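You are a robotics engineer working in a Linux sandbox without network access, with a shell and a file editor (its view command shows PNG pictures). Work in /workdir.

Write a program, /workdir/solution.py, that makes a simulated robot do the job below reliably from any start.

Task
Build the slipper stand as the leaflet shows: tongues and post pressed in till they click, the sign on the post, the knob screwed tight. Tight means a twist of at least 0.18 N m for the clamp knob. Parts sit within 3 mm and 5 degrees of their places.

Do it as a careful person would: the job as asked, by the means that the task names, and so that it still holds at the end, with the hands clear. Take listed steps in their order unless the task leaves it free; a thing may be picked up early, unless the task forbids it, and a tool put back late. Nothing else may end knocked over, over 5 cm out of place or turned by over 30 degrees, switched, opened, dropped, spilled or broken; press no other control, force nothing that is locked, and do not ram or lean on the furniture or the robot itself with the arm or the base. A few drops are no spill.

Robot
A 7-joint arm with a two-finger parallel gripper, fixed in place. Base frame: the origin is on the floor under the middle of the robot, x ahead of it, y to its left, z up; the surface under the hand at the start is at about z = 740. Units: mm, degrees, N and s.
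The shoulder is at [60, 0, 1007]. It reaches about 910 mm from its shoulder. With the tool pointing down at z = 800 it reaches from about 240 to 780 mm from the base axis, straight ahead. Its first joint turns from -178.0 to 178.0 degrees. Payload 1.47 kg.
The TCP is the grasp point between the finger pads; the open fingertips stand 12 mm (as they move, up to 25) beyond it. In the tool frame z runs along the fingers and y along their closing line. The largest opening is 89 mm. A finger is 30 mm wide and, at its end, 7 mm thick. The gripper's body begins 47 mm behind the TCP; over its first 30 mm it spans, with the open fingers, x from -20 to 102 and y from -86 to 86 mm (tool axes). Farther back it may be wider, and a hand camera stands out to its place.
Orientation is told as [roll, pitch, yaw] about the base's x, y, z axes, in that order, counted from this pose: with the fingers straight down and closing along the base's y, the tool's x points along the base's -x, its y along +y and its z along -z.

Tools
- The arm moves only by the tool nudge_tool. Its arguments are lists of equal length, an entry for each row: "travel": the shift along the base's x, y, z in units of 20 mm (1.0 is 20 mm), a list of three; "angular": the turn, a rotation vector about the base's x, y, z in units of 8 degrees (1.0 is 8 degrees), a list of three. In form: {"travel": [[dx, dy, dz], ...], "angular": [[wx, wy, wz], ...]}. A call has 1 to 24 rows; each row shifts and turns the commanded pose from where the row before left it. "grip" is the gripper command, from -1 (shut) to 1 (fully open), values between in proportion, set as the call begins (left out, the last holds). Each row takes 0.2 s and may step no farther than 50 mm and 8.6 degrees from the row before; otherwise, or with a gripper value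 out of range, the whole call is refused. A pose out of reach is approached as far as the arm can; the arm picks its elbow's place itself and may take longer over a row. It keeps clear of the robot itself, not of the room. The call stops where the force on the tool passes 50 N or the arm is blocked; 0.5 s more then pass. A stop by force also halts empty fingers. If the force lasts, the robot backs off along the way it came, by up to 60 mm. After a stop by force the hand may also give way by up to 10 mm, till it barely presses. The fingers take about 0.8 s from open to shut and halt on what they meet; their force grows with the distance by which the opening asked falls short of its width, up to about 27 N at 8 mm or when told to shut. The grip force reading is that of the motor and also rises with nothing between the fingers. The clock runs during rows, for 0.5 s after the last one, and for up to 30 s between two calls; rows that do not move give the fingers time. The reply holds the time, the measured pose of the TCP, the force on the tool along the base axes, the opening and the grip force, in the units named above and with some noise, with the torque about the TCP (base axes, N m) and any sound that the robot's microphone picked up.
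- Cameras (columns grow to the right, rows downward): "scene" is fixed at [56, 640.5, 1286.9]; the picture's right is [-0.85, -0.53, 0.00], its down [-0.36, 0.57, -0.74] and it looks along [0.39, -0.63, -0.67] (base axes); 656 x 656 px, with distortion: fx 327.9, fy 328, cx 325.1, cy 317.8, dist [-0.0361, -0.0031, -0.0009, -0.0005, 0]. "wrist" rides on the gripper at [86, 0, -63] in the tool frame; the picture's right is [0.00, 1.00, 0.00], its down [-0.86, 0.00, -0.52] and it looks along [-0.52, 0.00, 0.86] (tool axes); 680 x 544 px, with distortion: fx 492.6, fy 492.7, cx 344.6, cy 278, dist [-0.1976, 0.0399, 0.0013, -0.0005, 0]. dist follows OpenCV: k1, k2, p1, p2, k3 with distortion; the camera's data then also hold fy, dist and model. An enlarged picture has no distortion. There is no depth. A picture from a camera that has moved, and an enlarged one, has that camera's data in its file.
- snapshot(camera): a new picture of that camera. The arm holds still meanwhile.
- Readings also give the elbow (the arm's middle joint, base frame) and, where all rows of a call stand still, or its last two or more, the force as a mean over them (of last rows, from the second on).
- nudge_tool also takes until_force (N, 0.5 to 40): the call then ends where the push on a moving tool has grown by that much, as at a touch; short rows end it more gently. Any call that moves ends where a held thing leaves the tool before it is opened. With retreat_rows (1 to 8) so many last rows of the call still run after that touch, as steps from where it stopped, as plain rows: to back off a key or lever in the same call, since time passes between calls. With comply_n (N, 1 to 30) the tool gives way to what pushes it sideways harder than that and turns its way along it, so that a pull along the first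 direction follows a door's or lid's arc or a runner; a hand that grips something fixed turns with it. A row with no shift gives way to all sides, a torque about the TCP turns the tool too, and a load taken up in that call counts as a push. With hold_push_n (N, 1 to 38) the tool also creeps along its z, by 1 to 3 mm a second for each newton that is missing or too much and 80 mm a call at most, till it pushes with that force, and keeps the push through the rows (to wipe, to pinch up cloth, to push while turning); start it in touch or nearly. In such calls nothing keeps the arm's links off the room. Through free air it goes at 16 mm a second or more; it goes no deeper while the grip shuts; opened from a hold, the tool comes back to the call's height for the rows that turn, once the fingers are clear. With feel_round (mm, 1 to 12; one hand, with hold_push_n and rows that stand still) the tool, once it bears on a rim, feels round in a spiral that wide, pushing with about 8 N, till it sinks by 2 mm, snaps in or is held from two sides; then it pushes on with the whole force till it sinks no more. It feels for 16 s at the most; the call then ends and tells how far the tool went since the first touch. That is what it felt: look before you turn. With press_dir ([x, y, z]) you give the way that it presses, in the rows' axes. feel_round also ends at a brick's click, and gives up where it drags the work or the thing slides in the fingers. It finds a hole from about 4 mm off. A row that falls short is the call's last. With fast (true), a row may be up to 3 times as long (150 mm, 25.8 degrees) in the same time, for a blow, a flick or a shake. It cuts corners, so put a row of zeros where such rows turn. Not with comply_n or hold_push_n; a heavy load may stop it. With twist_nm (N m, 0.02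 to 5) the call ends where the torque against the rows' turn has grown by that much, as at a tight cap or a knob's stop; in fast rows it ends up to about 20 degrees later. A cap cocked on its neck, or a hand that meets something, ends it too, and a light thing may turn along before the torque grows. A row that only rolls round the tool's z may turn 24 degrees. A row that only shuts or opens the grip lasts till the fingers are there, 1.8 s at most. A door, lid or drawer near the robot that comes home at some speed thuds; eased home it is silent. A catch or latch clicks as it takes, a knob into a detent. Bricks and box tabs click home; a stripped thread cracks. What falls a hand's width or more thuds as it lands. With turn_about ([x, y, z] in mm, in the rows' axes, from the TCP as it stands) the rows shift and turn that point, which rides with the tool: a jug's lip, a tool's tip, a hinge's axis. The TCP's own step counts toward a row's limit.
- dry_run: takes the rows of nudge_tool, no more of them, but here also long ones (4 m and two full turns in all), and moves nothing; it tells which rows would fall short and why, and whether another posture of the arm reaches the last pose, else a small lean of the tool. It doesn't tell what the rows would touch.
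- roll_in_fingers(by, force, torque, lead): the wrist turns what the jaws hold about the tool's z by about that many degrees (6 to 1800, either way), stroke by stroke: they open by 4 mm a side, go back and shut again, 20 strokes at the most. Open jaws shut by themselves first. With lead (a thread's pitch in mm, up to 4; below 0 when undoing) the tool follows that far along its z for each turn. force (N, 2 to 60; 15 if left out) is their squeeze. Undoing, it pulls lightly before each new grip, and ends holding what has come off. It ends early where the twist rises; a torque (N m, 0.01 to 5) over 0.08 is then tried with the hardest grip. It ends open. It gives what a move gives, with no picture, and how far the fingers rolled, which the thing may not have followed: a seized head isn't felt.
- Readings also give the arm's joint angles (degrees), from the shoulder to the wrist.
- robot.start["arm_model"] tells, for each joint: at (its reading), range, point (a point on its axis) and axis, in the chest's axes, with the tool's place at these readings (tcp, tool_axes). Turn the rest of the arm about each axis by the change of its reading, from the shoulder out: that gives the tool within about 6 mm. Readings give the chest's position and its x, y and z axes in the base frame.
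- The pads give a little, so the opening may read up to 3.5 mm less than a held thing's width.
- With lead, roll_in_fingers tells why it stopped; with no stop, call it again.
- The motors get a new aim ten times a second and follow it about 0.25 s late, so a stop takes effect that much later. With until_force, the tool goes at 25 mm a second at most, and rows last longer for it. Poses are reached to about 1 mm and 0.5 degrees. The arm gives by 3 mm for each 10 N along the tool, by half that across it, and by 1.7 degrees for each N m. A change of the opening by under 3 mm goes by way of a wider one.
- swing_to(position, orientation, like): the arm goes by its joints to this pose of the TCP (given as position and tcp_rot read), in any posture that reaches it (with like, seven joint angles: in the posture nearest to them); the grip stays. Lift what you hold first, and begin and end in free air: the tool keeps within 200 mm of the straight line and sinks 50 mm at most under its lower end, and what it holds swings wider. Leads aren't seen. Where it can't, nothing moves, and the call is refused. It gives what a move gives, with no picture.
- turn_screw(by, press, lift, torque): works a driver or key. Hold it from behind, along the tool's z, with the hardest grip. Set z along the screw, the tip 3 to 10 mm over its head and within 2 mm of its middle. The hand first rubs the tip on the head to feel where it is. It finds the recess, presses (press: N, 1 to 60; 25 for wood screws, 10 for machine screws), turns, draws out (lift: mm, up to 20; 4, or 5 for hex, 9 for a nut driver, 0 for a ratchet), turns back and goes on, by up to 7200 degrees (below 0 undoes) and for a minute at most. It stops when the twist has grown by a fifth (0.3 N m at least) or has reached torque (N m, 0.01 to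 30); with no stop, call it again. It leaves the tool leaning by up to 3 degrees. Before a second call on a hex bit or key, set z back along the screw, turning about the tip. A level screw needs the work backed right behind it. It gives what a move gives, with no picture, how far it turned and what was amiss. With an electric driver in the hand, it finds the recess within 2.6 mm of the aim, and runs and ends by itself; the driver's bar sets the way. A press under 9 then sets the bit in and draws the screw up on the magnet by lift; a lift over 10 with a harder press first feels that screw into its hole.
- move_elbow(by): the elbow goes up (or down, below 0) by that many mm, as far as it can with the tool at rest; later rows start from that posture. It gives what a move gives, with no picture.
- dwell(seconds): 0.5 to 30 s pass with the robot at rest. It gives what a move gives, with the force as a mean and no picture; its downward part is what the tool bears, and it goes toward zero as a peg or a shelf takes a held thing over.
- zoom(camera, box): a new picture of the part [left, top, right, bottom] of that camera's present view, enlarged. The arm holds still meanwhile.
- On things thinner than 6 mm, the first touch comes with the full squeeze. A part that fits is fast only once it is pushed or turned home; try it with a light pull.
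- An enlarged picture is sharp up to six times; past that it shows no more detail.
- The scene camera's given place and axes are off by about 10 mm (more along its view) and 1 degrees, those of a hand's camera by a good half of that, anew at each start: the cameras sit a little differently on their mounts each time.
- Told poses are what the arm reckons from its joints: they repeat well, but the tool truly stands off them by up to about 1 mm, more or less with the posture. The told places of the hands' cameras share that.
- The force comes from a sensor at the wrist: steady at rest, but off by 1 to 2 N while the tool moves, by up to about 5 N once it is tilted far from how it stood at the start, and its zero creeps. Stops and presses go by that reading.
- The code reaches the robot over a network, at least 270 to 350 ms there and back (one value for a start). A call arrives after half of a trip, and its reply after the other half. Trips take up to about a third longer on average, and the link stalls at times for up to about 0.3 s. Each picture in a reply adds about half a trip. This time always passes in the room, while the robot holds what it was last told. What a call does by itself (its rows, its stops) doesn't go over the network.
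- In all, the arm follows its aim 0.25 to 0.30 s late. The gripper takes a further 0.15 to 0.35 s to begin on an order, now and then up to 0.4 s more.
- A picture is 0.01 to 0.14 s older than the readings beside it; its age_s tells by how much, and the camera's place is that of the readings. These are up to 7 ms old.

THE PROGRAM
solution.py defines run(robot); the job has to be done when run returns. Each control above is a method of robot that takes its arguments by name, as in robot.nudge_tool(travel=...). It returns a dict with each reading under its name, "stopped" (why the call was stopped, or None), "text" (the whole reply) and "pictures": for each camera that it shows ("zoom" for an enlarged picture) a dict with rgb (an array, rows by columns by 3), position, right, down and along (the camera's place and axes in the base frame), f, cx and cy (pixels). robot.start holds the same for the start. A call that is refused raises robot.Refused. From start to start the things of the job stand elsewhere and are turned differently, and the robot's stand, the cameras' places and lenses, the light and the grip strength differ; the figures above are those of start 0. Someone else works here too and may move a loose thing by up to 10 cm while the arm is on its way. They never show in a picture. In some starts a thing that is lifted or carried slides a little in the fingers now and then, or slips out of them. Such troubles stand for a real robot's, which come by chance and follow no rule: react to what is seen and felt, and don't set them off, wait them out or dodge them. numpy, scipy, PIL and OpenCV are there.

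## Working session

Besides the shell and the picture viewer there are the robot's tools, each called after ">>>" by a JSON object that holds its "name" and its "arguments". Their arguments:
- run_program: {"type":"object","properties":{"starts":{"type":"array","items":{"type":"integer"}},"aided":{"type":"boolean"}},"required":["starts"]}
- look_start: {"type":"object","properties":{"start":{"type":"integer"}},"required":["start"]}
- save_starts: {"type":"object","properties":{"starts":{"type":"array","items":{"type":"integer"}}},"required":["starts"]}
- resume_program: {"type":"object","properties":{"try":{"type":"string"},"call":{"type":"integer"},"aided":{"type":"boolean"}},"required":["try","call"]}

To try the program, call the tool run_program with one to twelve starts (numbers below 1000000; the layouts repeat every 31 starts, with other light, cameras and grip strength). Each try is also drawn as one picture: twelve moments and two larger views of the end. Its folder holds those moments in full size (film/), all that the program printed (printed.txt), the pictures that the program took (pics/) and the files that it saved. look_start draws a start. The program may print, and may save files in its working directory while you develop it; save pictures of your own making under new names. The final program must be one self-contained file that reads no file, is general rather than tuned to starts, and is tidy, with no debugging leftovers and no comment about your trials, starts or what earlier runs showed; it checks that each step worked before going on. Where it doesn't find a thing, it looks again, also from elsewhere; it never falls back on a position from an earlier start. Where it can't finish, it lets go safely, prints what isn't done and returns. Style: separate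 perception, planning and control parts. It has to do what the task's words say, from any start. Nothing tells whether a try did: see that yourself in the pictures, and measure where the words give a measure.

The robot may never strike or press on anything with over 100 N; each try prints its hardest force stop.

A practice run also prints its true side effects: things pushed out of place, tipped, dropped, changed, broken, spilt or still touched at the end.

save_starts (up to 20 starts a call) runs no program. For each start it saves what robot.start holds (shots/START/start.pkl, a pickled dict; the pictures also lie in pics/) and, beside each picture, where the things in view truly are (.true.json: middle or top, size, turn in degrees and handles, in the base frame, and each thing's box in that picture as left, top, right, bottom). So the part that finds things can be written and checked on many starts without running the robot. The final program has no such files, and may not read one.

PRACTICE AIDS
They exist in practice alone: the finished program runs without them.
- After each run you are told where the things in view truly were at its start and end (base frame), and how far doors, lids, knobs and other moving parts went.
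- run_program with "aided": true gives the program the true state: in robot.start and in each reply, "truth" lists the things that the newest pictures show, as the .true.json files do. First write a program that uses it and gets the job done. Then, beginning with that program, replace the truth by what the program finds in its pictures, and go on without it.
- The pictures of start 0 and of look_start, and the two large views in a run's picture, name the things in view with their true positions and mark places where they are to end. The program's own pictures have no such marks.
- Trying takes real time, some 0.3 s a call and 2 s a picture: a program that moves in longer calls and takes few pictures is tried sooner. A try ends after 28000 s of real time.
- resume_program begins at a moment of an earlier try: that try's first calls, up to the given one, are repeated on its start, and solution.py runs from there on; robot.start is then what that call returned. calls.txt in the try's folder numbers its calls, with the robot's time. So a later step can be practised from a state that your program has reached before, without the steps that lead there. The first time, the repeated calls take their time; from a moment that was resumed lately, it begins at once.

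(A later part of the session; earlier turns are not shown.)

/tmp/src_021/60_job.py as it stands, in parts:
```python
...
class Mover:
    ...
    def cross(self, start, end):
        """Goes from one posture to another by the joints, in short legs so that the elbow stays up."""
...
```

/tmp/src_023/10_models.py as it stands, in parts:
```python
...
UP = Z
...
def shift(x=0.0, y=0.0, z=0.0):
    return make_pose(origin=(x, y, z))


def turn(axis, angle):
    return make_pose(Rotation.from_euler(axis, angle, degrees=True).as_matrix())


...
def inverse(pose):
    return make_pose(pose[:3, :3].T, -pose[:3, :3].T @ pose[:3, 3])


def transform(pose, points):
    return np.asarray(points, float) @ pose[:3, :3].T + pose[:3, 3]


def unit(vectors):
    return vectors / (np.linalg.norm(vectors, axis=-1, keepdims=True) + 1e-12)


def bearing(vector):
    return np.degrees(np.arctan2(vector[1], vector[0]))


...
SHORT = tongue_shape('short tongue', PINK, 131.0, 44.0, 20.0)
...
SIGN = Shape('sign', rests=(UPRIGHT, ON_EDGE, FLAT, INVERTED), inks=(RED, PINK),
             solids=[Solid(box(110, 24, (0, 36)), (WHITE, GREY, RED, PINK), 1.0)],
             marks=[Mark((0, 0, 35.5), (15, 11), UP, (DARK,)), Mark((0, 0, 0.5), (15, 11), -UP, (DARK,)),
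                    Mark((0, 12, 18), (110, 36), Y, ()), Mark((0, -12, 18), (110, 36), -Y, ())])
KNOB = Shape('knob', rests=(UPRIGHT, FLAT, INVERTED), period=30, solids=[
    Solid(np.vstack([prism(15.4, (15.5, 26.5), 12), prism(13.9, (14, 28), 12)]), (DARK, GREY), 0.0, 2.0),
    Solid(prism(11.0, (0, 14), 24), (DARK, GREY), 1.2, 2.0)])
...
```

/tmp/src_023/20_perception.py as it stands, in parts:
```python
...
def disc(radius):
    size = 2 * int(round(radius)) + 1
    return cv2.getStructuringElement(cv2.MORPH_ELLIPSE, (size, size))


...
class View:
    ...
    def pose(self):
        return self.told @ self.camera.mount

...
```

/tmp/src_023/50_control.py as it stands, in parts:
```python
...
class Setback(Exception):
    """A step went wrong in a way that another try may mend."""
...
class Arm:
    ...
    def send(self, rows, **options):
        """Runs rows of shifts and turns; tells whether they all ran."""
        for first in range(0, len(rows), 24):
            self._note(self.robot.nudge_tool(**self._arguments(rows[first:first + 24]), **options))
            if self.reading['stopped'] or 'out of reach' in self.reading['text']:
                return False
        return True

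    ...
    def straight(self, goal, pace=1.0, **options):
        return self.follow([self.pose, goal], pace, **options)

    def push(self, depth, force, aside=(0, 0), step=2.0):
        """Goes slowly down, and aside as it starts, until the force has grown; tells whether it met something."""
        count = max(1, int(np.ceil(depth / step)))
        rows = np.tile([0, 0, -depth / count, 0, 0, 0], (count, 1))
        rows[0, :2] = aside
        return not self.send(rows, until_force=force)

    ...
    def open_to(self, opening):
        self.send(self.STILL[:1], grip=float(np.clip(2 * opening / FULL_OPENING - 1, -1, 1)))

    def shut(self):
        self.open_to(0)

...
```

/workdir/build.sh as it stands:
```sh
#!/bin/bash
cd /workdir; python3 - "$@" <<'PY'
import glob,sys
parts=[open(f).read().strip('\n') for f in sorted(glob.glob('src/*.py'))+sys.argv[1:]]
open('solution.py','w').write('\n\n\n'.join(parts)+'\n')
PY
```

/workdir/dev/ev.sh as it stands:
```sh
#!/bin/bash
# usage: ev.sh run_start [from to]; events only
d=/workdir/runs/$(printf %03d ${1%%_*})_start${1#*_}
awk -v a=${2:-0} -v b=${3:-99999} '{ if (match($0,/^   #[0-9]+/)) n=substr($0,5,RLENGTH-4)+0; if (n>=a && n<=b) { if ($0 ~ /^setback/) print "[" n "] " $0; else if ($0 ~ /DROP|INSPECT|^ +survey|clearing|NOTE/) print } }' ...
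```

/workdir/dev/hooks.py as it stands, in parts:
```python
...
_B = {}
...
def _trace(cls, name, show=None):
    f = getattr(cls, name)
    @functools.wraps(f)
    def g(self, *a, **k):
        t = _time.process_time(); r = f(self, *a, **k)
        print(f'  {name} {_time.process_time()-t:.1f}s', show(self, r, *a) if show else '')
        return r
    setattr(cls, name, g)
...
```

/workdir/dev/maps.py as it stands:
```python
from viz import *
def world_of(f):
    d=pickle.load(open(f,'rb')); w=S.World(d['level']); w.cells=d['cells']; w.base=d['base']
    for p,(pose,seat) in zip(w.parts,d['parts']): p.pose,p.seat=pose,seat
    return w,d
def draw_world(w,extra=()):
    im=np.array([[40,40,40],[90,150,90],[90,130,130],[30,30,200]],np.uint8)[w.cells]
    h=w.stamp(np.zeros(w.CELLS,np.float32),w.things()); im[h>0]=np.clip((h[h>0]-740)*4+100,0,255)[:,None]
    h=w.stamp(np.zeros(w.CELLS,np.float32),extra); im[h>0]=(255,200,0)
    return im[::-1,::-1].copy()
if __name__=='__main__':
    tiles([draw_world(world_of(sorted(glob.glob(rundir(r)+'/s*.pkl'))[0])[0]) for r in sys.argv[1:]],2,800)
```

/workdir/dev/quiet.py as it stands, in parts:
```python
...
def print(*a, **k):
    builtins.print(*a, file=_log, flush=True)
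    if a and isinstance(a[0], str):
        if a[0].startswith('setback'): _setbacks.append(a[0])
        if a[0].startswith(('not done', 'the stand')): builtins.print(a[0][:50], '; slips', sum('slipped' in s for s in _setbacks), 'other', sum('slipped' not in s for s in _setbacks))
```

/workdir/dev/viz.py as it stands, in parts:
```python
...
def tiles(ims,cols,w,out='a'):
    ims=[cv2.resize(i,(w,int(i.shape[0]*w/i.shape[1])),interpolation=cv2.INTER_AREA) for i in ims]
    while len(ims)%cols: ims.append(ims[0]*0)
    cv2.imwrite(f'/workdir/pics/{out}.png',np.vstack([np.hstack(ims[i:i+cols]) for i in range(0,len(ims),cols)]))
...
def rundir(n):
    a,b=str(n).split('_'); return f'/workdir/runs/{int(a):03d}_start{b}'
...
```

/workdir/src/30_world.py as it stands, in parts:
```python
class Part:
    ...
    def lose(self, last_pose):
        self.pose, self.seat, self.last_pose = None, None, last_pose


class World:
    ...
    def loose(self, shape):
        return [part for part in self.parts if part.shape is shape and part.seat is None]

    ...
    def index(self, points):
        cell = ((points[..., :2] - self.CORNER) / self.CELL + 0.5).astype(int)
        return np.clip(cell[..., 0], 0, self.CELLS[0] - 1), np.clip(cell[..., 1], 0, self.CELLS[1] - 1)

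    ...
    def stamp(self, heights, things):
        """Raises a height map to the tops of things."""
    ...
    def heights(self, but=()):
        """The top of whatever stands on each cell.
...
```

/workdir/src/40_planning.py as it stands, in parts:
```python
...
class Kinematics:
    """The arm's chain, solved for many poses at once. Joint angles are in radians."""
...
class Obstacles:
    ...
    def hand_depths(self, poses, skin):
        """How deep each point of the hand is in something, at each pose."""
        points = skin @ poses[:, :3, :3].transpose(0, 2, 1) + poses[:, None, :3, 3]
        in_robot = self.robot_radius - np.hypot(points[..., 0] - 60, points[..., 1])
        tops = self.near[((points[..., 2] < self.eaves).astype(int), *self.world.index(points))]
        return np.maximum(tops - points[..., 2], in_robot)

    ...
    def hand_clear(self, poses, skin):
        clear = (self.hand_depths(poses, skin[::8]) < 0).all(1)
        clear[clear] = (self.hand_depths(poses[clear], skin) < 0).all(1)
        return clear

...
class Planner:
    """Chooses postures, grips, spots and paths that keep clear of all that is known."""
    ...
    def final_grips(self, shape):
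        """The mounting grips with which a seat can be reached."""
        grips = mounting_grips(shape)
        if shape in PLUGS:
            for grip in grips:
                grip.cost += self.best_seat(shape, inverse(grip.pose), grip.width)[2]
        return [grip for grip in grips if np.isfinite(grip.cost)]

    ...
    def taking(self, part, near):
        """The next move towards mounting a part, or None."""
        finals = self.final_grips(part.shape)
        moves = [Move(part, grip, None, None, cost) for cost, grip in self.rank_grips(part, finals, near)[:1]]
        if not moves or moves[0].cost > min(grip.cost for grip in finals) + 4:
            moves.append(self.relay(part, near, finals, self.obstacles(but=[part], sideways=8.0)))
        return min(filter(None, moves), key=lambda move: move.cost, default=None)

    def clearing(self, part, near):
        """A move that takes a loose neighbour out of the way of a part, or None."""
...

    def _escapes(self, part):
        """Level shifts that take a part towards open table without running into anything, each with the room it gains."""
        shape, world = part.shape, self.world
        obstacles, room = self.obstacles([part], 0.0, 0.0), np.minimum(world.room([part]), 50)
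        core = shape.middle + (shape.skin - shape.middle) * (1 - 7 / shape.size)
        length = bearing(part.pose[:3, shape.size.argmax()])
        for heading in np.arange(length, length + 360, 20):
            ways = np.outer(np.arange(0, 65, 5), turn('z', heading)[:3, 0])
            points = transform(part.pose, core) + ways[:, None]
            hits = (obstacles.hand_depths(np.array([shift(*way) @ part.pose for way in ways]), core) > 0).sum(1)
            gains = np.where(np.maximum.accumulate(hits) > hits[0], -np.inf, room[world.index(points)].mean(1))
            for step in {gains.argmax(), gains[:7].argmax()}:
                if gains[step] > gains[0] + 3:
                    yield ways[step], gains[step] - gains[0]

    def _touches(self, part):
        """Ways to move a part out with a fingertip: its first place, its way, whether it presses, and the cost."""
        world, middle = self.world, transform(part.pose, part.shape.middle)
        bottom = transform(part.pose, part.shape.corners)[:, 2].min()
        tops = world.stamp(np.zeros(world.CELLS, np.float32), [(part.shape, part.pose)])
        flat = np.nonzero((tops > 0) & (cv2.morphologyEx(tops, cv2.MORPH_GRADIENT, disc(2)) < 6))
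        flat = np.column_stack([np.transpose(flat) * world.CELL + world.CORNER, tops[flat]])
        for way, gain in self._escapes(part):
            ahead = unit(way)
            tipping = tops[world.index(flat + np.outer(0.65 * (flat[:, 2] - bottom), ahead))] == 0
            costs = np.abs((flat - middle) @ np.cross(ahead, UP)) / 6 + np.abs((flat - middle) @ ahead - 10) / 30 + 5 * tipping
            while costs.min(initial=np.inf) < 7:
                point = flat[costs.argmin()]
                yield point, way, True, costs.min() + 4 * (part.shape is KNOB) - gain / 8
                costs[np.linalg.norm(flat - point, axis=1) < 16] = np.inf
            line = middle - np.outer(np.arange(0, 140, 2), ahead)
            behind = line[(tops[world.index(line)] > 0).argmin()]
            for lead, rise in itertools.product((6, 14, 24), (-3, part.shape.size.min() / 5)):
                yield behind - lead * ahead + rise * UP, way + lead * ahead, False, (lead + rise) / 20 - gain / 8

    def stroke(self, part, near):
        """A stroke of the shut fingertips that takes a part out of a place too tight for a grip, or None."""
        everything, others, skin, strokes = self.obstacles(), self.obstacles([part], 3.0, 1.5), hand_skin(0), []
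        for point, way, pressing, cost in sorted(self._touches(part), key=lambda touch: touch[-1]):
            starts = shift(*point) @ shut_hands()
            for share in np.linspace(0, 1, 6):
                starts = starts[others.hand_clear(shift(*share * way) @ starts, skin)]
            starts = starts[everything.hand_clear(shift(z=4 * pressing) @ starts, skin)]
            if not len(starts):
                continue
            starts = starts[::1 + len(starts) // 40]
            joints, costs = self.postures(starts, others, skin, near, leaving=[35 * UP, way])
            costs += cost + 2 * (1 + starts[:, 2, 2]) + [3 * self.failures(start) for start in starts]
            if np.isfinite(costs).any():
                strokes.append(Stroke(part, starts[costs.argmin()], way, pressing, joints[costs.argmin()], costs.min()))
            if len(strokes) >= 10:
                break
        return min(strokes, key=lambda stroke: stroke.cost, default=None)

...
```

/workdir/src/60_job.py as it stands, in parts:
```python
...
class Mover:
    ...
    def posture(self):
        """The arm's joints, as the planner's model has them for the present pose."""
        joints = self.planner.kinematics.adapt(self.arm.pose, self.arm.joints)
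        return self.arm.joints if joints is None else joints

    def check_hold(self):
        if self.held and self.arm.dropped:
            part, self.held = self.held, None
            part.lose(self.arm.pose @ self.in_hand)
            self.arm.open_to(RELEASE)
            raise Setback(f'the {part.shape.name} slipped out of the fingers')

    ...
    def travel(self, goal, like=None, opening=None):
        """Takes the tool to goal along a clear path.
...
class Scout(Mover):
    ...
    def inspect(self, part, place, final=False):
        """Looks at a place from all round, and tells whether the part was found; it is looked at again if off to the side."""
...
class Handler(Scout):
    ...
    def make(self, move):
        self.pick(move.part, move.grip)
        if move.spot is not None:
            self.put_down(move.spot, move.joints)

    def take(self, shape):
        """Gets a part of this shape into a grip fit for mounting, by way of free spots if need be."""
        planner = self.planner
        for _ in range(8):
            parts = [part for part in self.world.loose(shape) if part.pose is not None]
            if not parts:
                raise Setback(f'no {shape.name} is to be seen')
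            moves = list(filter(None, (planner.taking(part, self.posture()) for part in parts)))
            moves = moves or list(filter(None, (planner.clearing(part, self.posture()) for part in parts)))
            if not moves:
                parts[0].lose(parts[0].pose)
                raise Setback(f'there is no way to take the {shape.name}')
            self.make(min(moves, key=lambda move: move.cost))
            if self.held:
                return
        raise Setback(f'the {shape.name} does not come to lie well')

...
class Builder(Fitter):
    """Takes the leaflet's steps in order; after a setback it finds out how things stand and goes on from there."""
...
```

View /workdir/pics/a.png

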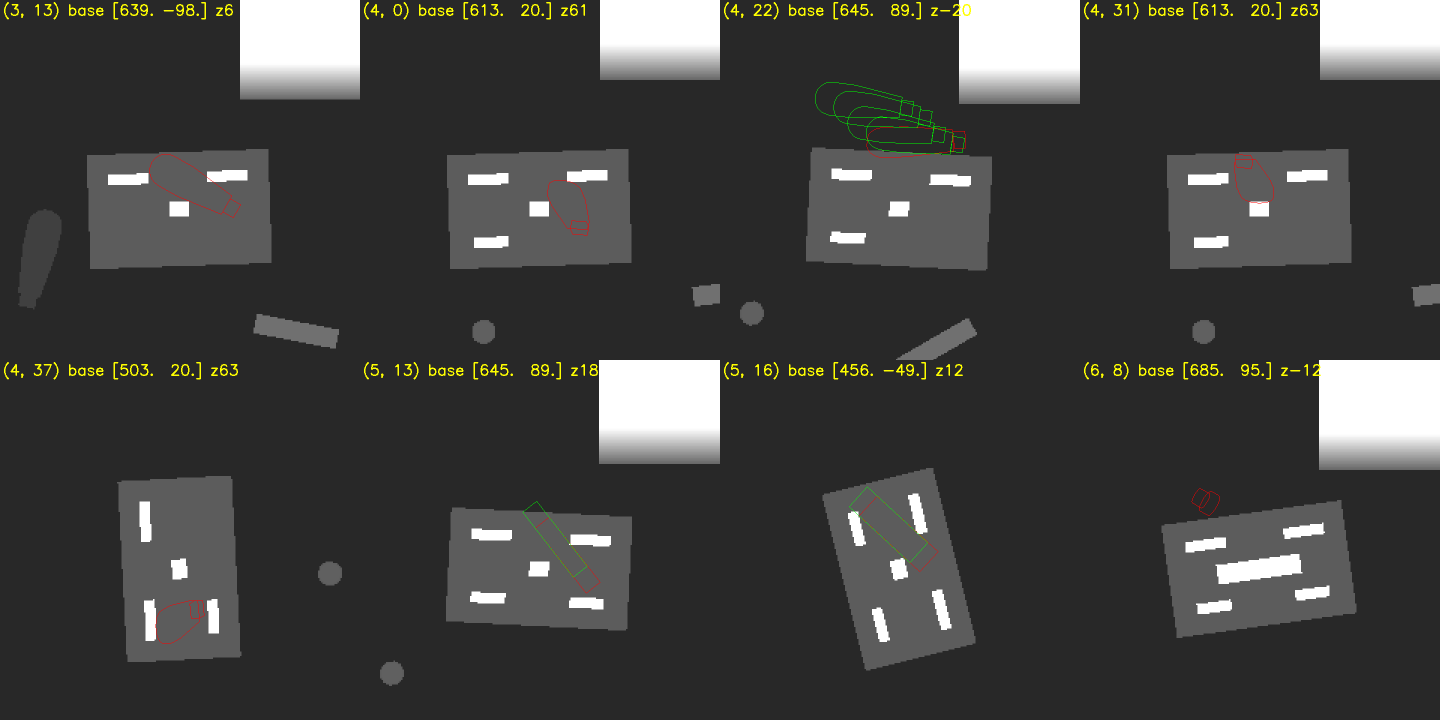

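```bash
cd /workdir && python3 - <<'E'
import re
P='src/40_planning.py'; s=open(P).read()
a=s.index("    def _escapes(self, part):"); b=s.index("    def stroke(self, part, near):")
s=s[:a]+'''    def _escapes(self, part):
        """Level shifts that take a part towards open table within reach, each with what it gains or leads on to."""
        shape, world = part.shape, self.world
        obstacles, room = self.obstacles([part], 0.0, 0.0), np.minimum(world.room([part]), 50)
        core = shape.middle + (shape.skin - shape.middle) * (1 - 7 / shape.size)
        lengthwise, lengths = bearing(part.pose[:3, shape.size.argmax()]), np.arange(0, 185, 5)
        for heading in np.arange(lengthwise, lengthwise + 360, 20):
            ways = np.outer(lengths, turn('z', heading)[:3, 0])
            points = transform(part.pose, core) + ways[:, None]
            hits = (obstacles.hand_depths(np.array([shift(*way) @ part.pose for way in ways]), core) > 0).sum(1)
            worth = (room[world.index(points)] - np.maximum(np.hypot(points[..., 0], points[..., 1]) - 700, 0)).mean(1)
            gains = np.where(np.maximum.accumulate(hits) > hits[0], -np.inf, worth - worth[0])
            for step in {min(gains.argmax(), most) for most in (6, 12)} - {0, 1}:
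                yield ways[step], (gains[step:] * (lengths[step] / lengths[step:]) ** 0.7).max()

    def _touches(self, part):
        """Ways to move a part out with a fingertip: its first place, its way, whether it presses, and the cost."""
        shape, world = part.shape, self.world
        middle, bottom = transform(part.pose, shape.middle), transform(part.pose, shape.corners)[:, 2].min()
        third = part.pose[:3, shape.size.argmax()] * shape.size.max() / 3
        tops = world.stamp(np.zeros(world.CELLS, np.float32), [(shape, part.pose)])
        flat = np.nonzero((tops > 0) & (cv2.morphologyEx(tops, cv2.MORPH_GRADIENT, disc(2)) < 6))
        flat = np.column_stack([np.transpose(flat) * world.CELL + world.CORNER, tops[flat]])
        for way, gain in self._escapes(part):
            ahead, aside = unit(way), unit(np.cross(way, UP))
            tipping = tops[world.index(flat + np.outer(0.65 * (flat[:, 2] - bottom), ahead))] == 0
            costs = np.abs((flat - middle) @ aside) / 6 + np.abs((flat - middle) @ ahead - 10) / 30 + 5 * tipping
            while costs.min(initial=np.inf) < 7:
                point = flat[costs.argmin()]
                yield point, way, True, costs.min() + 4 * (shape is KNOB) - gain / 8
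                costs[np.linalg.norm(flat - point, axis=1) < 16] = np.inf
            for off in (0,) if shape is KNOB else (0, -1, 1):
                line = middle + off * third - np.outer(np.arange(0, 200, 2), ahead)
                behind = line[(tops[world.index(line)] > 0).argmin()]
                for lead, rise in itertools.product((6, 14, 24), (-3, shape.size.min() / 5)):
                    yield behind - lead * ahead + rise * UP, way + lead * ahead, False, 3 * abs(off) + (lead + rise) / 20 - gain / 8

'''+s[b:]
open(P,'w').write(s)
E
./build.sh; cd dev; time OMP_NUM_THREADS=1 timeout 570 python3 t_stroke.py "$(cat /tmp/A.txt)" 2>&1 | tail -60
```

```text
(3, 1) ok  P84/48deg>93
(3, 9) ok  D40/18deg>32t-0
(3, 13) ok  D10/48deg>8t-0
(3, 15) ok  D40/18deg>36t-0
(3, 26) ok  P84/34deg>70
(3, 31) ok  D60/48deg>1t-0 | P36/60deg>33 | D60/48deg>0t2 | D60/60deg>51t2
(4, 0) BAD none
(4, 6) ok  D60/70deg>91t-2
(4, 22) ok  D60/60deg>13 | D10/18deg>9t-0 | D10/18deg>9t-0 | D60/48deg>52t-0 | D60/18deg>52t-0
(4, 31) BAD none
(4, 36) ok  D60/18deg>104t-3
(4, 37) ok  P16/34deg>100
(5, 0) ok  D40/34deg>37t-0 | D60/34deg>49t0
(5, 4) ok  D30/70deg>31t1
(5, 5) ok  D60/60deg>54t0 | D60/48deg>13t-0
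(5, 6) ok  D30/60deg>28t-0
(5, 13) BAD D30/60deg>28t-0 | none
(5, 16) ok  D60/60deg>55t-0 | D60/48deg>49t0
(5, 17) ok  D60/48deg>57t-0
(5, 21) ok  D60/34deg>48t0
(5, 28) ok  D25/34deg>22t-0 | D60/34deg>37t-0
(5, 32) ok  D60/70deg>54t3 | D60/34deg>75t-0
(5, 34) BAD P44/60deg>36 | P24/18deg>12 | D30/34deg>28t-0 | D20/0deg>19t-0 | D15/18deg>9t-0 | D10/18deg>9t-0
(6, 1) BAD none
(6, 8) BAD none
(6, 19) ok  P66/60deg>60
(6, 22) BAD D60/60deg>2t0 | D60/60deg>4t1 | D60/70deg>2t-0 | D60/70deg>3t-1 | D60/70deg>9t-0 | D60/60deg>7t1
(6, 34) BAD D60/48deg>1t1 | D60/34deg>1t1 | D60/48deg>1t2 | D60/48deg>1t1 | D60/60deg>7t1 | D60/60deg>9t-1
(6, 38) ok  D60/70deg>41t-0
28 36 t 3.6837406995003685 28.90169072151184
real	3m8.271s
user	6m8.231s
sys	0m0.722s
```

```bash
cd /workdir && python3 - <<'E'
def sub(f,a,b,n=1):
    s=open(f).read(); assert s.count(a)>=1,(f,a); assert n!=1 or s.count(a)==1,(f,a,s.count(a)); open(f,'w').write(s.replace(a,b))
P='src/40_planning.py'; J='src/60_job.py'
sub(P,'''            for share in np.linspace(0, 1, 6):
                starts = starts[others.hand_clear(shift(*share * way) @ starts, skin)]
''','''            for offset in [*np.linspace((0, 0, 0), way, 6), 35 * UP, way + 35 * UP]:
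                starts = starts[others.hand_clear(shift(*offset) @ starts, skin)]
''')
sub(J,'''    def take(self, shape):
        """Gets a part of this shape into a grip fit for mounting, by way of free spots if need be."""
        planner = self.planner
        for _ in range(8):
            parts = [part for part in self.world.loose(shape) if part.pose is not None]
            if not parts:
                raise Setback(f'no {shape.name} is to be seen')
            moves = list(filter(None, (planner.taking(part, self.posture()) for part in parts)))
            moves = moves or list(filter(None, (planner.clearing(part, self.posture()) for part in parts)))
            if not moves:
                parts[0].lose(parts[0].pose)
                raise Setback(f'there is no way to take the {shape.name}')
            self.make(min(moves, key=lambda move: move.cost))
            if self.held:
''','''    def work_loose(self, stroke):
        """Strokes a part out of a tight place with the shut fingertips, and finds it again."""
        arm, part = self.arm, stroke.part
        self.planner.shunned.append(stroke.start)
        self.travel(shift(z=35) @ stroke.start, stroke.joints, opening=0)
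        if arm.push(35 + 5 * stroke.pressing, 2.5):
            arm.step(-1.6 * UP)
        arm.straight(shift(*stroke.way) @ arm.pose, 0.12, until_force=8)
        arm.straight(shift(z=35) @ arm.pose, 0.3, until_force=12)
        part.lose(shift(*stroke.way) @ part.pose)
        self.inspect(part, transform(part.last_pose, part.shape.middle))

    def take(self, shape):
        """Gets a part of this shape into a grip fit for mounting, by way of free spots if need be."""
        planner = self.planner
        for _ in range(10):
            parts = [part for part in self.world.loose(shape) if part.pose is not None]
            if not parts:
                raise Setback(f'no {shape.name} is to be seen')
            for plan, act in ((planner.taking, self.make), (planner.clearing, self.make), (planner.stroke, self.work_loose)):
                if moves := list(filter(None, (plan(part, self.posture()) for part in parts))):
                    act(min(moves, key=lambda move: move.cost))
                    break
            else:
                parts[0].lose(parts[0].pose)
                raise Setback(f'there is no way to take the {shape.name}')
            if self.held:
''')
E
cat > dev/drops2.py <<'E'
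_approach = Builder.approach
_trace(Planner, 'stroke', lambda s, r, *a: r and ('NOTE stroke', r.part.shape.name, 'drag' if r.pressing else 'push', r.way.round(), round(float(np.degrees(np.arccos(-r.start[2, 2])))), round(r.cost, 1)))
def _dropping_approach(self):
    if 'rng' not in _B: _B['rng'] = np.random.default_rng(int(self.first['pictures']['wrist']['rgb'].sum()) if 'pictures' in self.first else 0); _B['left'] = {SHORT: 1, SIGN: 2, KNOB: 1}
    r, arm, shape = _B['rng'], self.arm, self.held.shape
    if _B['left'].get(shape):
        _B['left'][shape] -= 1
        for _ in range(20):
            x, y = (r.uniform(-130, 130), r.uniform(-95, 95)) if shape is KNOB else (r.uniform(-90, 90), r.uniform(-70, 70))
            place = self.world.base @ shift(x, y, 265) @ turn('z', r.uniform(0, 360))
            if shape is SHORT: place = place @ turn('x', r.uniform(-80, 80)) @ shift(z=-20)
            try: self.travel(place @ inverse(self.in_hand))
            except NoPath: continue
            print('  DROP', self.robot.n, shape.name, transform(inverse(self.world.base) @ arm.pose @ self.in_hand, shape.middle).round())
            arm.open_to(arm.opening + 14); arm.send(np.zeros((6, 6))); arm.shut(); self.check_hold()
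    return _approach(self)
Builder.approach = _dropping_approach
E
./build.sh dev/hooks.py dev/drops2.py dev/quiet.py
```

```text
(no output)
```

>>> {"name": "run_program", "arguments": {"starts": [1020,1023,1026,1029,1032,1035], "aided": true}}

```text
start 1020: the program ran to its end; ended at 2206 s after 1076 calls; force stops 0; side effects: stand knob on the floor; stand sign was dropped, not set down; picture: runs/027_start1020/film.png
truly, at the start (base frame, mm): slipper stand base middle [442.0, -110.0, 753.0], turned -34.0 degrees; slipper sign middle [661.0, -137.0, 758.0], turned 5.0 degrees; short tongue middle [553.0, -404.0, 746.0], turned -103.0 degrees; short tongue middle [629.0, 65.0, 746.0], turned -97.0 degrees; long tongue middle [665.0, 150.0, 746.0], turned -96.0 degrees; long tongue middle [666.0, -302.0, 746.0], turned -96.0 degrees; stand post middle [757.0, -96.0, 749.0], turned -177.0 degrees; clamp knob middle [841.0, 32.0, 754.0], turned -81.0 degrees; small nine tile middle [500.0, 255.0, 749.0], turned -78.0 degrees; small two tile middle [575.0, 255.0, 749.0], turned -65.0 degrees
truly, at the end (base frame, mm): slipper stand base middle [442.0, -110.0, 753.0], turned -34.0 degrees; slipper sign middle [442.0, -110.0, 974.0], turned 145.0 degrees; short tongue middle [363.0, -108.0, 815.0], turned 145.0 degrees; short tongue middle [473.0, -182.0, 815.0], turned -35.0 degrees; long tongue middle [410.0, -39.0, 840.0], turned 147.0 degrees; long tongue middle [520.0, -112.0, 840.0], turned -35.0 degrees; stand post middle [442.0, -110.0, 876.0], turned -35.0 degrees; small nine tile middle [500.0, 255.0, 749.0], turned -78.0 degrees; small zero tile middle [500.0, 330.0, 749.0], turned -155.0 degrees; small seven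 tile middle [500.0, 400.0, 749.0], turned -70.0 degrees; small two tile middle [575.0, 255.0, 749.0], turned -65.0 degrees; small six tile middle [575.0, 330.0, 749.0], turned -105.0 degrees
not done: mounting the knob, tightening the knob ; slips 4 other 9

start 1023: the program ran to its end; ended at 3830 s after 1858 calls; force stops 0; side effects: stand sign was dropped, not set down; picture: runs/027_start1023/film.png
truly, at the start (base frame, mm): slipper stand base middle [685.0, 95.0, 753.0], turned -82.0 degrees; slipper sign middle [476.0, -49.0, 758.0], turned 147.0 degrees; short tongue middle [680.0, -199.0, 746.0], turned -79.0 degrees; short tongue middle [703.0, 280.0, 746.0], turned -92.0 degrees; long tongue middle [626.0, 367.0, 746.0], turned -77.0 degrees; long tongue middle [715.0, -101.0, 746.0], turned -97.0 degrees; stand post middle [812.0, 107.0, 749.0], turned 179.0 degrees; clamp knob middle [498.0, 245.0, 754.0], turned -51.0 degrees; small nine tile middle [550.0, 455.0, 749.0], turned -78.0 degrees; small zero tile middle [550.0, 530.0, 749.0], turned -155.0 degrees; small two tile middle [625.0, 455.0, 749.0], turned -65.0 degrees; small six tile middle [625.0, 530.0, 749.0], turned -105.0 degrees; small seven tile middle [550.0, 600.0, 749.0], turned -70.0 degrees
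truly, at the end (base frame, mm): slipper stand base middle [684.0, 95.0, 753.0], turned -82.0 degrees; slipper sign middle [685.0, 95.0, 974.0], turned 100.0 degrees; short tongue middle [651.0, 24.0, 815.0], turned -82.0 degrees; short tongue middle [634.0, 155.0, 815.0], turned -82.0 degrees; long tongue middle [717.0, 166.0, 840.0], turned -83.0 degrees; long tongue middle [735.0, 35.0, 840.0], turned -83.0 degrees; stand post middle [684.0, 95.0, 876.0], turned -83.0 degrees; clamp knob middle [454.0, 63.0, 755.0], turned 106.0 degrees
not done: mounting the knob, tightening the knob ; slips 4 other 10

start 1026: the program ran to its end; ended at 2388 s after 1154 calls; force stops 3, the hardest at 56 N; side effects: stand sign was dropped, not set down; picture: runs/027_start1026/film.png
truly, at the start (base frame, mm): slipper stand base middle [645.0, 89.0, 753.0], turned -93.0 degrees; slipper sign middle [461.0, 39.0, 758.0], turned -60.0 degrees; short tongue middle [691.0, -225.0, 746.0], turned -60.0 degrees; short tongue middle [695.0, 269.0, 746.0], turned -83.0 degrees; long tongue middle [736.0, 378.0, 746.0], turned -108.0 degrees; long tongue middle [676.0, -91.0, 746.0], turned -96.0 degrees; stand post middle [755.0, 89.0, 749.0], turned -180.0 degrees; clamp knob middle [506.0, 285.0, 754.0], turned 62.0 degrees; small nine tile middle [500.0, 455.0, 749.0], turned -78.0 degrees; small two tile middle [575.0, 455.0, 749.0], turned -65.0 degrees; small zero tile middle [500.0, 530.0, 749.0], turned -155.0 degrees; small six tile middle [575.0, 530.0, 749.0], turned -105.0 degrees
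truly, at the end (base frame, mm): slipper stand base middle [645.0, 89.0, 753.0], turned -93.0 degrees; slipper sign middle [646.0, 89.0, 974.0], turned -93.0 degrees; short tongue middle [600.0, 26.0, 815.0], turned -93.0 degrees; short tongue middle [607.0, 157.0, 815.0], turned -94.0 degrees; long tongue middle [684.0, 21.0, 840.0], turned -94.0 degrees; long tongue middle [691.0, 153.0, 840.0], turned -94.0 degrees; stand post middle [645.0, 89.0, 876.0], turned -93.0 degrees; clamp knob middle [243.0, -26.0, 755.0], turned 161.0 degrees
not done: mounting the knob, tightening the knob ; slips 4 other 10

start 1029: the program ran to its end; ended at 1935 s after 869 calls; force stops 0; side effects: none; picture: runs/027_start1029/film.png
truly, at the start (base frame, mm): slipper stand base middle [535.0, 26.0, 753.0], turned -180.0 degrees; slipper sign middle [425.0, -123.0, 758.0], turned 160.0 degrees; short tongue middle [640.0, -325.0, 746.0], turned -63.0 degrees; short tongue middle [638.0, 177.0, 746.0], turned -114.0 degrees; long tongue middle [675.0, 285.0, 746.0], turned -87.0 degrees; long tongue middle [650.0, -203.0, 746.0], turned -96.0 degrees; stand post middle [705.0, -22.0, 749.0], turned 178.0 degrees; clamp knob middle [523.0, 259.0, 754.0], turned -93.0 degrees
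truly, at the end (base frame, mm): slipper stand base middle [535.0, 26.0, 753.0], turned -180.0 degrees; slipper sign middle [535.0, 26.0, 974.0], turned -179.0 degrees; short tongue middle [469.0, 67.0, 815.0], turned 2.0 degrees; short tongue middle [601.0, 68.0, 815.0], turned -179.0 degrees; long tongue middle [469.0, -17.0, 840.0], turned -1.0 degrees; long tongue middle [601.0, -16.0, 840.0], turned -1.0 degrees; stand post middle [535.0, 26.0, 876.0], turned -179.0 degrees; clamp knob middle [535.0, 26.0, 1006.0], turned -12.0 degrees
the stand is built ; slips 6 other 3

start 1032: the program ran to its end; ended at 3876 s after 1842 calls; force stops 0; side effects: stand sign was dropped, not set down; picture: runs/027_start1032/film.png
truly, at the start (base frame, mm): slipper stand base middle [436.0, -59.0, 753.0], turned -62.0 degrees; slipper sign middle [623.0, -114.0, 758.0], turned -114.0 degrees; short tongue middle [549.0, -371.0, 746.0], turned -97.0 degrees; short tongue middle [669.0, 60.0, 746.0], turned -86.0 degrees; long tongue middle [700.0, 162.0, 746.0], turned -73.0 degrees; long tongue middle [618.0, -278.0, 746.0], turned -76.0 degrees; stand post middle [755.0, -111.0, 749.0], turned 180.0 degrees; clamp knob middle [379.0, 157.0, 754.0], turned 14.0 degrees; slipper stand leaflet middle [882.0, -354.0, 873.0], turned -90.0 degrees
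truly, at the end (base frame, mm): slipper stand base middle [436.0, -59.0, 753.0], turned -62.0 degrees; short tongue middle [430.0, -136.0, 815.0], turned -64.0 degrees; short tongue middle [368.0, -20.0, 815.0], turned -64.0 degrees; long tongue middle [443.0, 19.0, 840.0], turned 118.0 degrees; long tongue middle [504.0, -97.0, 840.0], turned 118.0 degrees; stand post middle [436.0, -59.0, 876.0], turned 118.0 degrees; clamp knob middle [636.0, 89.0, 755.0], turned -125.0 degrees; small nine tile middle [500.0, 255.0, 749.0], turned -78.0 degrees; small zero tile middle [500.0, 330.0, 749.0], turned -155.0 degrees; small seven tile middle [500.0, 400.0, 749.0], turned -70.0 degrees; small two tile middle [575.0, 255.0, 749.0], turned -65.0 degrees; small six tile middle [575.0, 330.0, 749.0], turned -105.0 degrees
not done: mounting the knob, tightening the knob ; slips 4 other 10

start 1035: the program ran to its end; ended at 1451 s after 635 calls; force stops 0; side effects: none; picture: runs/027_start1035/film.png
truly, at the start (base frame, mm): slipper stand base middle [456.0, 10.0, 753.0], turned -117.0 degrees; slipper sign middle [598.0, -336.0, 758.0], turned -90.0 degrees; short tongue middle [733.0, -343.0, 746.0], turned -110.0 degrees; short tongue middle [674.0, 110.0, 746.0], turned -111.0 degrees; long tongue middle [712.0, 204.0, 746.0], turned -94.0 degrees; long tongue middle [720.0, -245.0, 746.0], turned -90.0 degrees; stand post middle [715.0, -84.0, 749.0], turned 155.0 degrees; clamp knob middle [712.0, 285.0, 754.0], turned -17.0 degrees; small nine tile middle [550.0, 305.0, 749.0], turned -78.0 degrees; small zero tile middle [550.0, 380.0, 749.0], turned -155.0 degrees; small seven tile middle [550.0, 450.0, 749.0], turned -70.0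 degrees; small two tile middle [625.0, 305.0, 749.0], turned -65.0 degrees; small six tile middle [625.0, 380.0, 749.0], turned -105.0 degrees; small one tile middle [625.0, 450.0, 749.0], turned -98.0 degrees
truly, at the end (base frame, mm): slipper stand base middle [456.0, 9.0, 753.0], turned -117.0 degrees; slipper sign middle [597.0, -336.0, 758.0], turned -89.0 degrees; short tongue middle [590.0, -199.0, 746.0], turned -111.0 degrees; short tongue middle [448.0, 87.0, 815.0], turned -117.0 degrees; long tongue middle [464.0, -68.0, 840.0], turned 63.0 degrees; long tongue middle [523.0, 49.0, 840.0], turned 64.0 degrees; stand post middle [456.0, 9.0, 876.0], turned 63.0 degrees; clamp knob middle [712.0, 285.0, 754.0], turned -17.0 degrees
not done: mounting the short tongue, mounting the  ; slips 1 other 11
```

```bash
cd /workdir; sed -i 's/DROP|INSPECT|^ +survey|clearing|NOTE/DROP|INSPECT|NOTE/' dev/ev.sh; for r in 1035 1020 1029; do echo "== $r"; dev/ev.sh 27_$r | cut -c1-135 | awk '{k=$0; gsub(/[0-9]+/,"",k); c[k]++; if (c[k]<4) print}' | head -36; done
```

```text
== 1035
[145] the short is no longer where it was
 I 180 short True at [756 105 746.] true ([754, 104, 746], 90, 1.9) tilt 90 up [-0 1 -0.]
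 DROP 212 short [ 86 21 299.]
[216] the short slipped
 I 242 short True at [ 314 -167 746.] true ([313, -167, 746], 90, 1.2) tilt 90 up [-0 -1 -0.]
 stroke 5.0s (NOTE stroke, short, drag, array([-46., 38., 0.]), 18, np.float64(-5.2))
 I 318 short True at [ 687 -304 746.] true ([686, -305, 746], 90, 1.7) tilt 90 up [ 0 -1 -0.]
 stroke 3.9s (NOTE stroke, short, drag, array([-46., 39., 0.]), 18, np.float64(-4.1))
 I 335 short True at [ 641 -266 746.] true ([639, -267, 746], 90, 2.0) tilt 90 up [-0 -1 -0.]
 stroke 2.4s (NOTE stroke, short, drag, array([-30., 52., 0.]), 18, np.float64(-2.7))
 I 352 short True at [ 611 -215 746.] true ([609, -215, 746], 90, 1.8) tilt 90 up [-0 -1 -0.]
 stroke 4.6s (NOTE stroke, short, drag, array([-19., 17., 0.]), 18, np.float64(0.3))
 I 369 short True at [ 592 -198 746.] true ([590, -199, 746], 90, 2.0) tilt 90 up [ 0 -1 0.]
[369] there is no way to take the short
 I 398 short True at [ 592 -199 746.] true ([590, -199, 746], 90, 1.9) tilt 90 up [-0 -1 0.]
[398] there is no way to take the short
 I 427 short True at [ 592 -199 746.] true ([590, -199, 746], 90, 1.9) tilt 90 up [-0 -1 0.]
[427] there is no way to take the short
 I 456 short True at [ 592 -199 746.] true ([590, -199, 746], 90, 1.9) tilt 90 up [ 0 -1 0.]
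 I 485 short True at [ 592 -199 746.] true ([590, -199, 746], 90, 1.9) tilt 90 up [0 1 0.]
 I 514 short True at [ 592 -199 746.] true ([590, -199, 746], 90, 2.0) tilt 90 up [0 1 0.]
 I 544 short True at [ 592 -199 746.] true ([590, -199, 746], 90, 2.0) tilt 90 up [ 0 1 -0.]
 I 574 short True at [ 592 -199 746.] true ([590, -199, 746], 90, 2.1) tilt 90 up [-0 -1 0.]
 I 632 short True at [ 592 -198 746.] true ([590, -199, 746], 90, 1.9) tilt 90 up [ 0 -1 0.]
== 1020
 DROP 185 short [ 34 13 308.]
[189] the short slipped
 I 219 short True at [ 601 -165 768.] true ([602, -164, 768], 98, 1.3) tilt 98 up [-0.98 0.12 -0.14]
 I 301 short True at [ 493 -403 746.] true ([495, -402, 746], 90, 1.8) tilt 90 up [-0 1 0.]
 DROP 354 sign [ 35 48 283.]
[358] the sign slipped
 I 387 sign True at [634 46 752.] true ([635, 46, 752], 90, 1.5) tilt 90 up [-0 -1 -0.]
 DROP 435 sign [ 69 59 283.]
[439] the sign slipped
 I 472 sign True at [799 194 752.] true ([801, 194, 752], 90, 1.6) tilt 90 up [ 0 -1 -0.]
 stroke 4.2s (NOTE stroke, sign, drag, array([-58., -15., 0.]), 18, np.float64(-8.0))
 I 494 sign True at [741 179 752.] true ([743, 180, 752], 90, 2.0) tilt 90 up [0 1 0.]
 DROP 586 knob [113 -86 278.]
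[590] the knob slipped
 I 616 knob False at [ 743 -649 758.] true ([470, -444, 14], 0, 818.2) tilt
 I 621 knob False at [ 553 -646 759.] true ([470, -444, 14], 0, 776.7) tilt
 I 632 knob False at [ 485 -245 754.] true ([470, -444, 14], 0, 766.7) tilt
[701] no knob is to be seen
[809] no knob is to be seen
[846] no knob is to be seen
== 1029
[150] the short is no longer where it was
 I 182 short True at [688 191 747.] true ([689, 191, 746], 90, 1.4) tilt 90 up [ 0 -1 0.]
 DROP 212 short [ 14 15 305.]
[216] the short slipped
 I 248 short True at [576 -82 762.] true ([578, -82, 762], 77, 1.6) tilt 77 up [-0.25 0.94 0.23]
[282] the short slipped
 I 312 short True at [ 615 -136 747.] true ([616, -136, 746], 90, 1.4) tilt 90 up [-0 -1 0.]
[323] the short slipped
 I 354 short True at [ 621 -133 747.] true ([623, -133, 746], 90, 2.2) tilt 90 up [0 1 0.]
[430] the sign slipped
 I 459 sign True at [ 479 -141 759.] true ([480, -141, 758], 0, 1.6) tilt 0 up [-0 -0 1.]
 DROP 470 sign [-90 25 284.]
[474] the sign slipped
 I 507 sign False at [831 -76 756.] true ([830, -73, 754], 86, 3.2) tilt
 I 531 sign False at [830 -73 754.] true ([830, -73, 754], 86, 0.6) tilt
 I 531 sign False at [624 2 759.] true ([830, -73, 754], 86, 219.3) tilt
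 I 579 sign True at [829 -72 753.] true ([830, -73, 754], 86, 1.6) tilt 90 up [ 0 -1 -0.]
 stroke 4.0s (NOTE stroke, sign, drag, array([-59., 9., 0.]), 18, np.float64(-8.8))
 I 601 sign True at [772 -62 753.] true ([774, -63, 752], 90, 2.0) tilt 90 up [ 0 -1 -0.]
 DROP 683 knob [-90 35 280.]
[687] the knob slipped
 I 723 knob True at [731 79 754.] true ([732, 79, 754], 73, 0.7) tilt 75 up [0.84 0.48 0.25]
[742] the knob is no longer where it was
 I 772 knob True at [ 543 -206 754.] true ([544, -205, 754], 73, 1.3) tilt 73 up [-0.91 -0.28 0.29]
[802] the knob is not where it should be in the fingers
```

```bash
cd /workdir && for r in 1023 1026 1032; do echo "== $r"; dev/ev.sh 27_$r | sed -E 's/np.float64//; s/array//; s/\(NOTE stroke, //' | cut -c1-125 | awk '{k=$0; gsub(/[0-9-]+/,"",k); gsub(/ +/," ",k); c[k]++; if (c[k]<5) print}' | head -40; done
```

```text
== 1023
 DROP 206 short [100 -87 275.]
[210] the short slipped
 I 241 short True at [512 45 746.] true ([510, 44, 746], 90, 1.7) tilt 90 up [-0 1 0.]
 DROP 321 sign [-57 -43 284.]
[325] the sign slipped
 I 358 sign True at [456 15 752.] true ([454, 16, 752], 90, 2.0) tilt 90 up [0 1 0.]
[380] the sign is no longer where it was
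 I 410 sign True at [460 31 795.] true ([459, 32, 795], 90, 1.5) tilt 90 up [-1 0 -0.]
 DROP 445 sign [ -9 -41 283.]
[449] the sign slipped
 I 484 sign True at [628 110 784.] true ([626, 110, 784], 0, 1.9) tilt 0 up [0 0 1.]
 DROP 534 knob [-24 -59 279.]
[538] the knob slipped
 I 580 knob False at [851 -30 785.] true ([627, 39, 780], 180, 234.5) tilt
 I 580 knob False at [ 686 96 1006.] true ([627, 39, 780], 180, 240.4) tilt
 I 590 knob False at [853 -32 756.] true ([627, 39, 780], 180, 237.6) tilt
 I 593 knob False at [ 881 -446 756.] true ([627, 39, 780], 180, 548.2) tilt
 I 612 knob True at [629 39 780.] true ([627, 39, 780], 180, 2.1) tilt 180 up [ 0 0 -1.]
[740] the knob does not come to lie well
[878] the knob does not come to lie well
[1016] the knob does not come to lie well
[1154] the knob does not come to lie well
== 1026
[74] the long does not come over its place
 I 110 long True at [ 484 -199 747.] true ([486, -200, 746], 90, 2.0) tilt 90 up [ 0 -1 -0.]
 DROP 275 short [ -6 -62 299.]
[279] the short slipped
 I 311 short True at [499 31 760.] true ([501, 30, 760], 84, 2.2) tilt 84 up [-0.83 0.54 0.11]
 I 393 short True at [ 519 -188 747.] true ([521, -190, 746], 90, 2.5) tilt 90 up [ 0 -1 0.]
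 DROP 448 sign [ 65 13 283.]
[452] the sign slipped
 I 484 sign True at [431 105 759.] true ([433, 105, 758], 0, 2.3) tilt 0 up [-0 -0 1.]
 DROP 495 sign [ 22 -45 283.]
[499] the sign slipped
 I 532 sign True at [597 71 784.] true ([599, 70, 784], 0, 1.9) tilt 0 up [0 0 1.]
 DROP 588 knob [-118 -93 280.]
[592] the knob slipped
 I 616 knob False at [678 663 760.] true ([243, -26, 755], 96, 814.8) tilt
 I 630 knob False at [199 350 760.] true ([243, -26, 755], 96, 378.2) tilt
 I 645 knob False at [557 212 755.] true ([243, -26, 755], 96, 394.2) tilt
 I 686 knob False at [ 200 -210 789.] true ([243, -26, 755], 96, 191.5) tilt
[705] no knob is to be seen
[812] no knob is to be seen
[856] no knob is to be seen
[892] no knob is to be seen
[1048] the arm fell short: the force on the tool passed its limit at 50 N (the readings are from after the stop); the command
[1134] the arm fell short: the force on the tool passed its limit at 50 N (the readings are from after the stop); the command
== 1032
 DROP 180 short [-80 86 296.]
[184] the short slipped
 I 216 short True at [542 119 746.] true ([541, 117, 746], 90, 2.3) tilt 90 up [ 0 1 -0.]
 DROP 322 sign [ 59 19 283.]
[326] the sign slipped
 I 352 sign False at [ 853 -153 779.] true ([408, -100, 778], 90, 448.2) tilt
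 I 368 sign True at [408 -98 778.] true ([408, -100, 778], 90, 1.8) tilt 90 up [ 0 -1 0.]
[377] there is no clear path
 DROP 456 sign [ 74 20 283.]
[460] the sign slipped
 I 487 sign False at [ 878 -149 796.] true ([371, -324, 758], 0, 537.6) tilt
 I 500 sign False at [ 794 -197 799.] true ([371, -324, 758], 0, 443.2) tilt
 I 528 sign True at [ 371 -322 758.] true ([371, -324, 758], 0, 1.7) tilt 0 up [-0 0 1.]
 I 528 sign True at [ 371 -322 758.] true ([371, -324, 758], 0, 1.7) tilt 0 up [-0 0 1.]
 DROP 567 knob [-65 83 280.]
[571] the knob slipped
 I 600 knob True at [823 324 751.] true ([823, 321, 754], 74, 4.0) tilt 80 up [-0.94 -0.29 0.17]
[725] the knob does not come to lie well
[865] the knob does not come to lie well
[1004] the knob does not come to lie well
[1142] the knob does not come to lie well
```

```bash
cd /workdir && ./build.sh && cd dev && ls ../runs/027_start1035/s*.pkl | tr '\n' ' ' | sed 's/[^ ]*\///g'; cat > t_st.py <<'E'
from maps import *
def state(run,n):
    w,d=world_of(f'{rundir(run)}/s{n:03d}.pkl'); w.clutter=d['clutter']; pl=S.Planner(S.Kinematics(d['start']),w); return w,d,pl,np.radians(d['reading']['joint angles'])
def hmap(w):
    im=draw_world(w); h=w.heights()[::-1,::-1]; return np.hstack([im[:,100:760],np.dstack([np.clip((h-740)+40,0,255).astype(np.uint8)]*3)[:,100:760]])
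E
python3 - <<'E'
from t_st import *
ims=[]
for n in (369,):
    w,d,pl,q=state('27_1035',n); print(len(pl.final_grips(S.SHORT)),[ (p.seat[:3,3].round(1)) for p in w.parts if p.seat is not None]); ims.append(hmap(w))
tiles(ims,1,1100)
E
```

```text
s029.pkl s057.pkl s069.pkl s098.pkl s111.pkl s122.pkl s139.pkl s145.pkl s180.pkl s206.pkl s216.pkl s242.pkl s268.pkl s294.pkl s369.pkl s398.pkl s427.pkl s456.pkl s485.pkl s514.pkl s544.pkl s574.pkl s603.pkl s632.pkl 0 [array([ 66.,  42., -16.]), array([-66.,  42., -16.]), array([  0.,   0., -16.]), array([-66., -42., -16.])]
```

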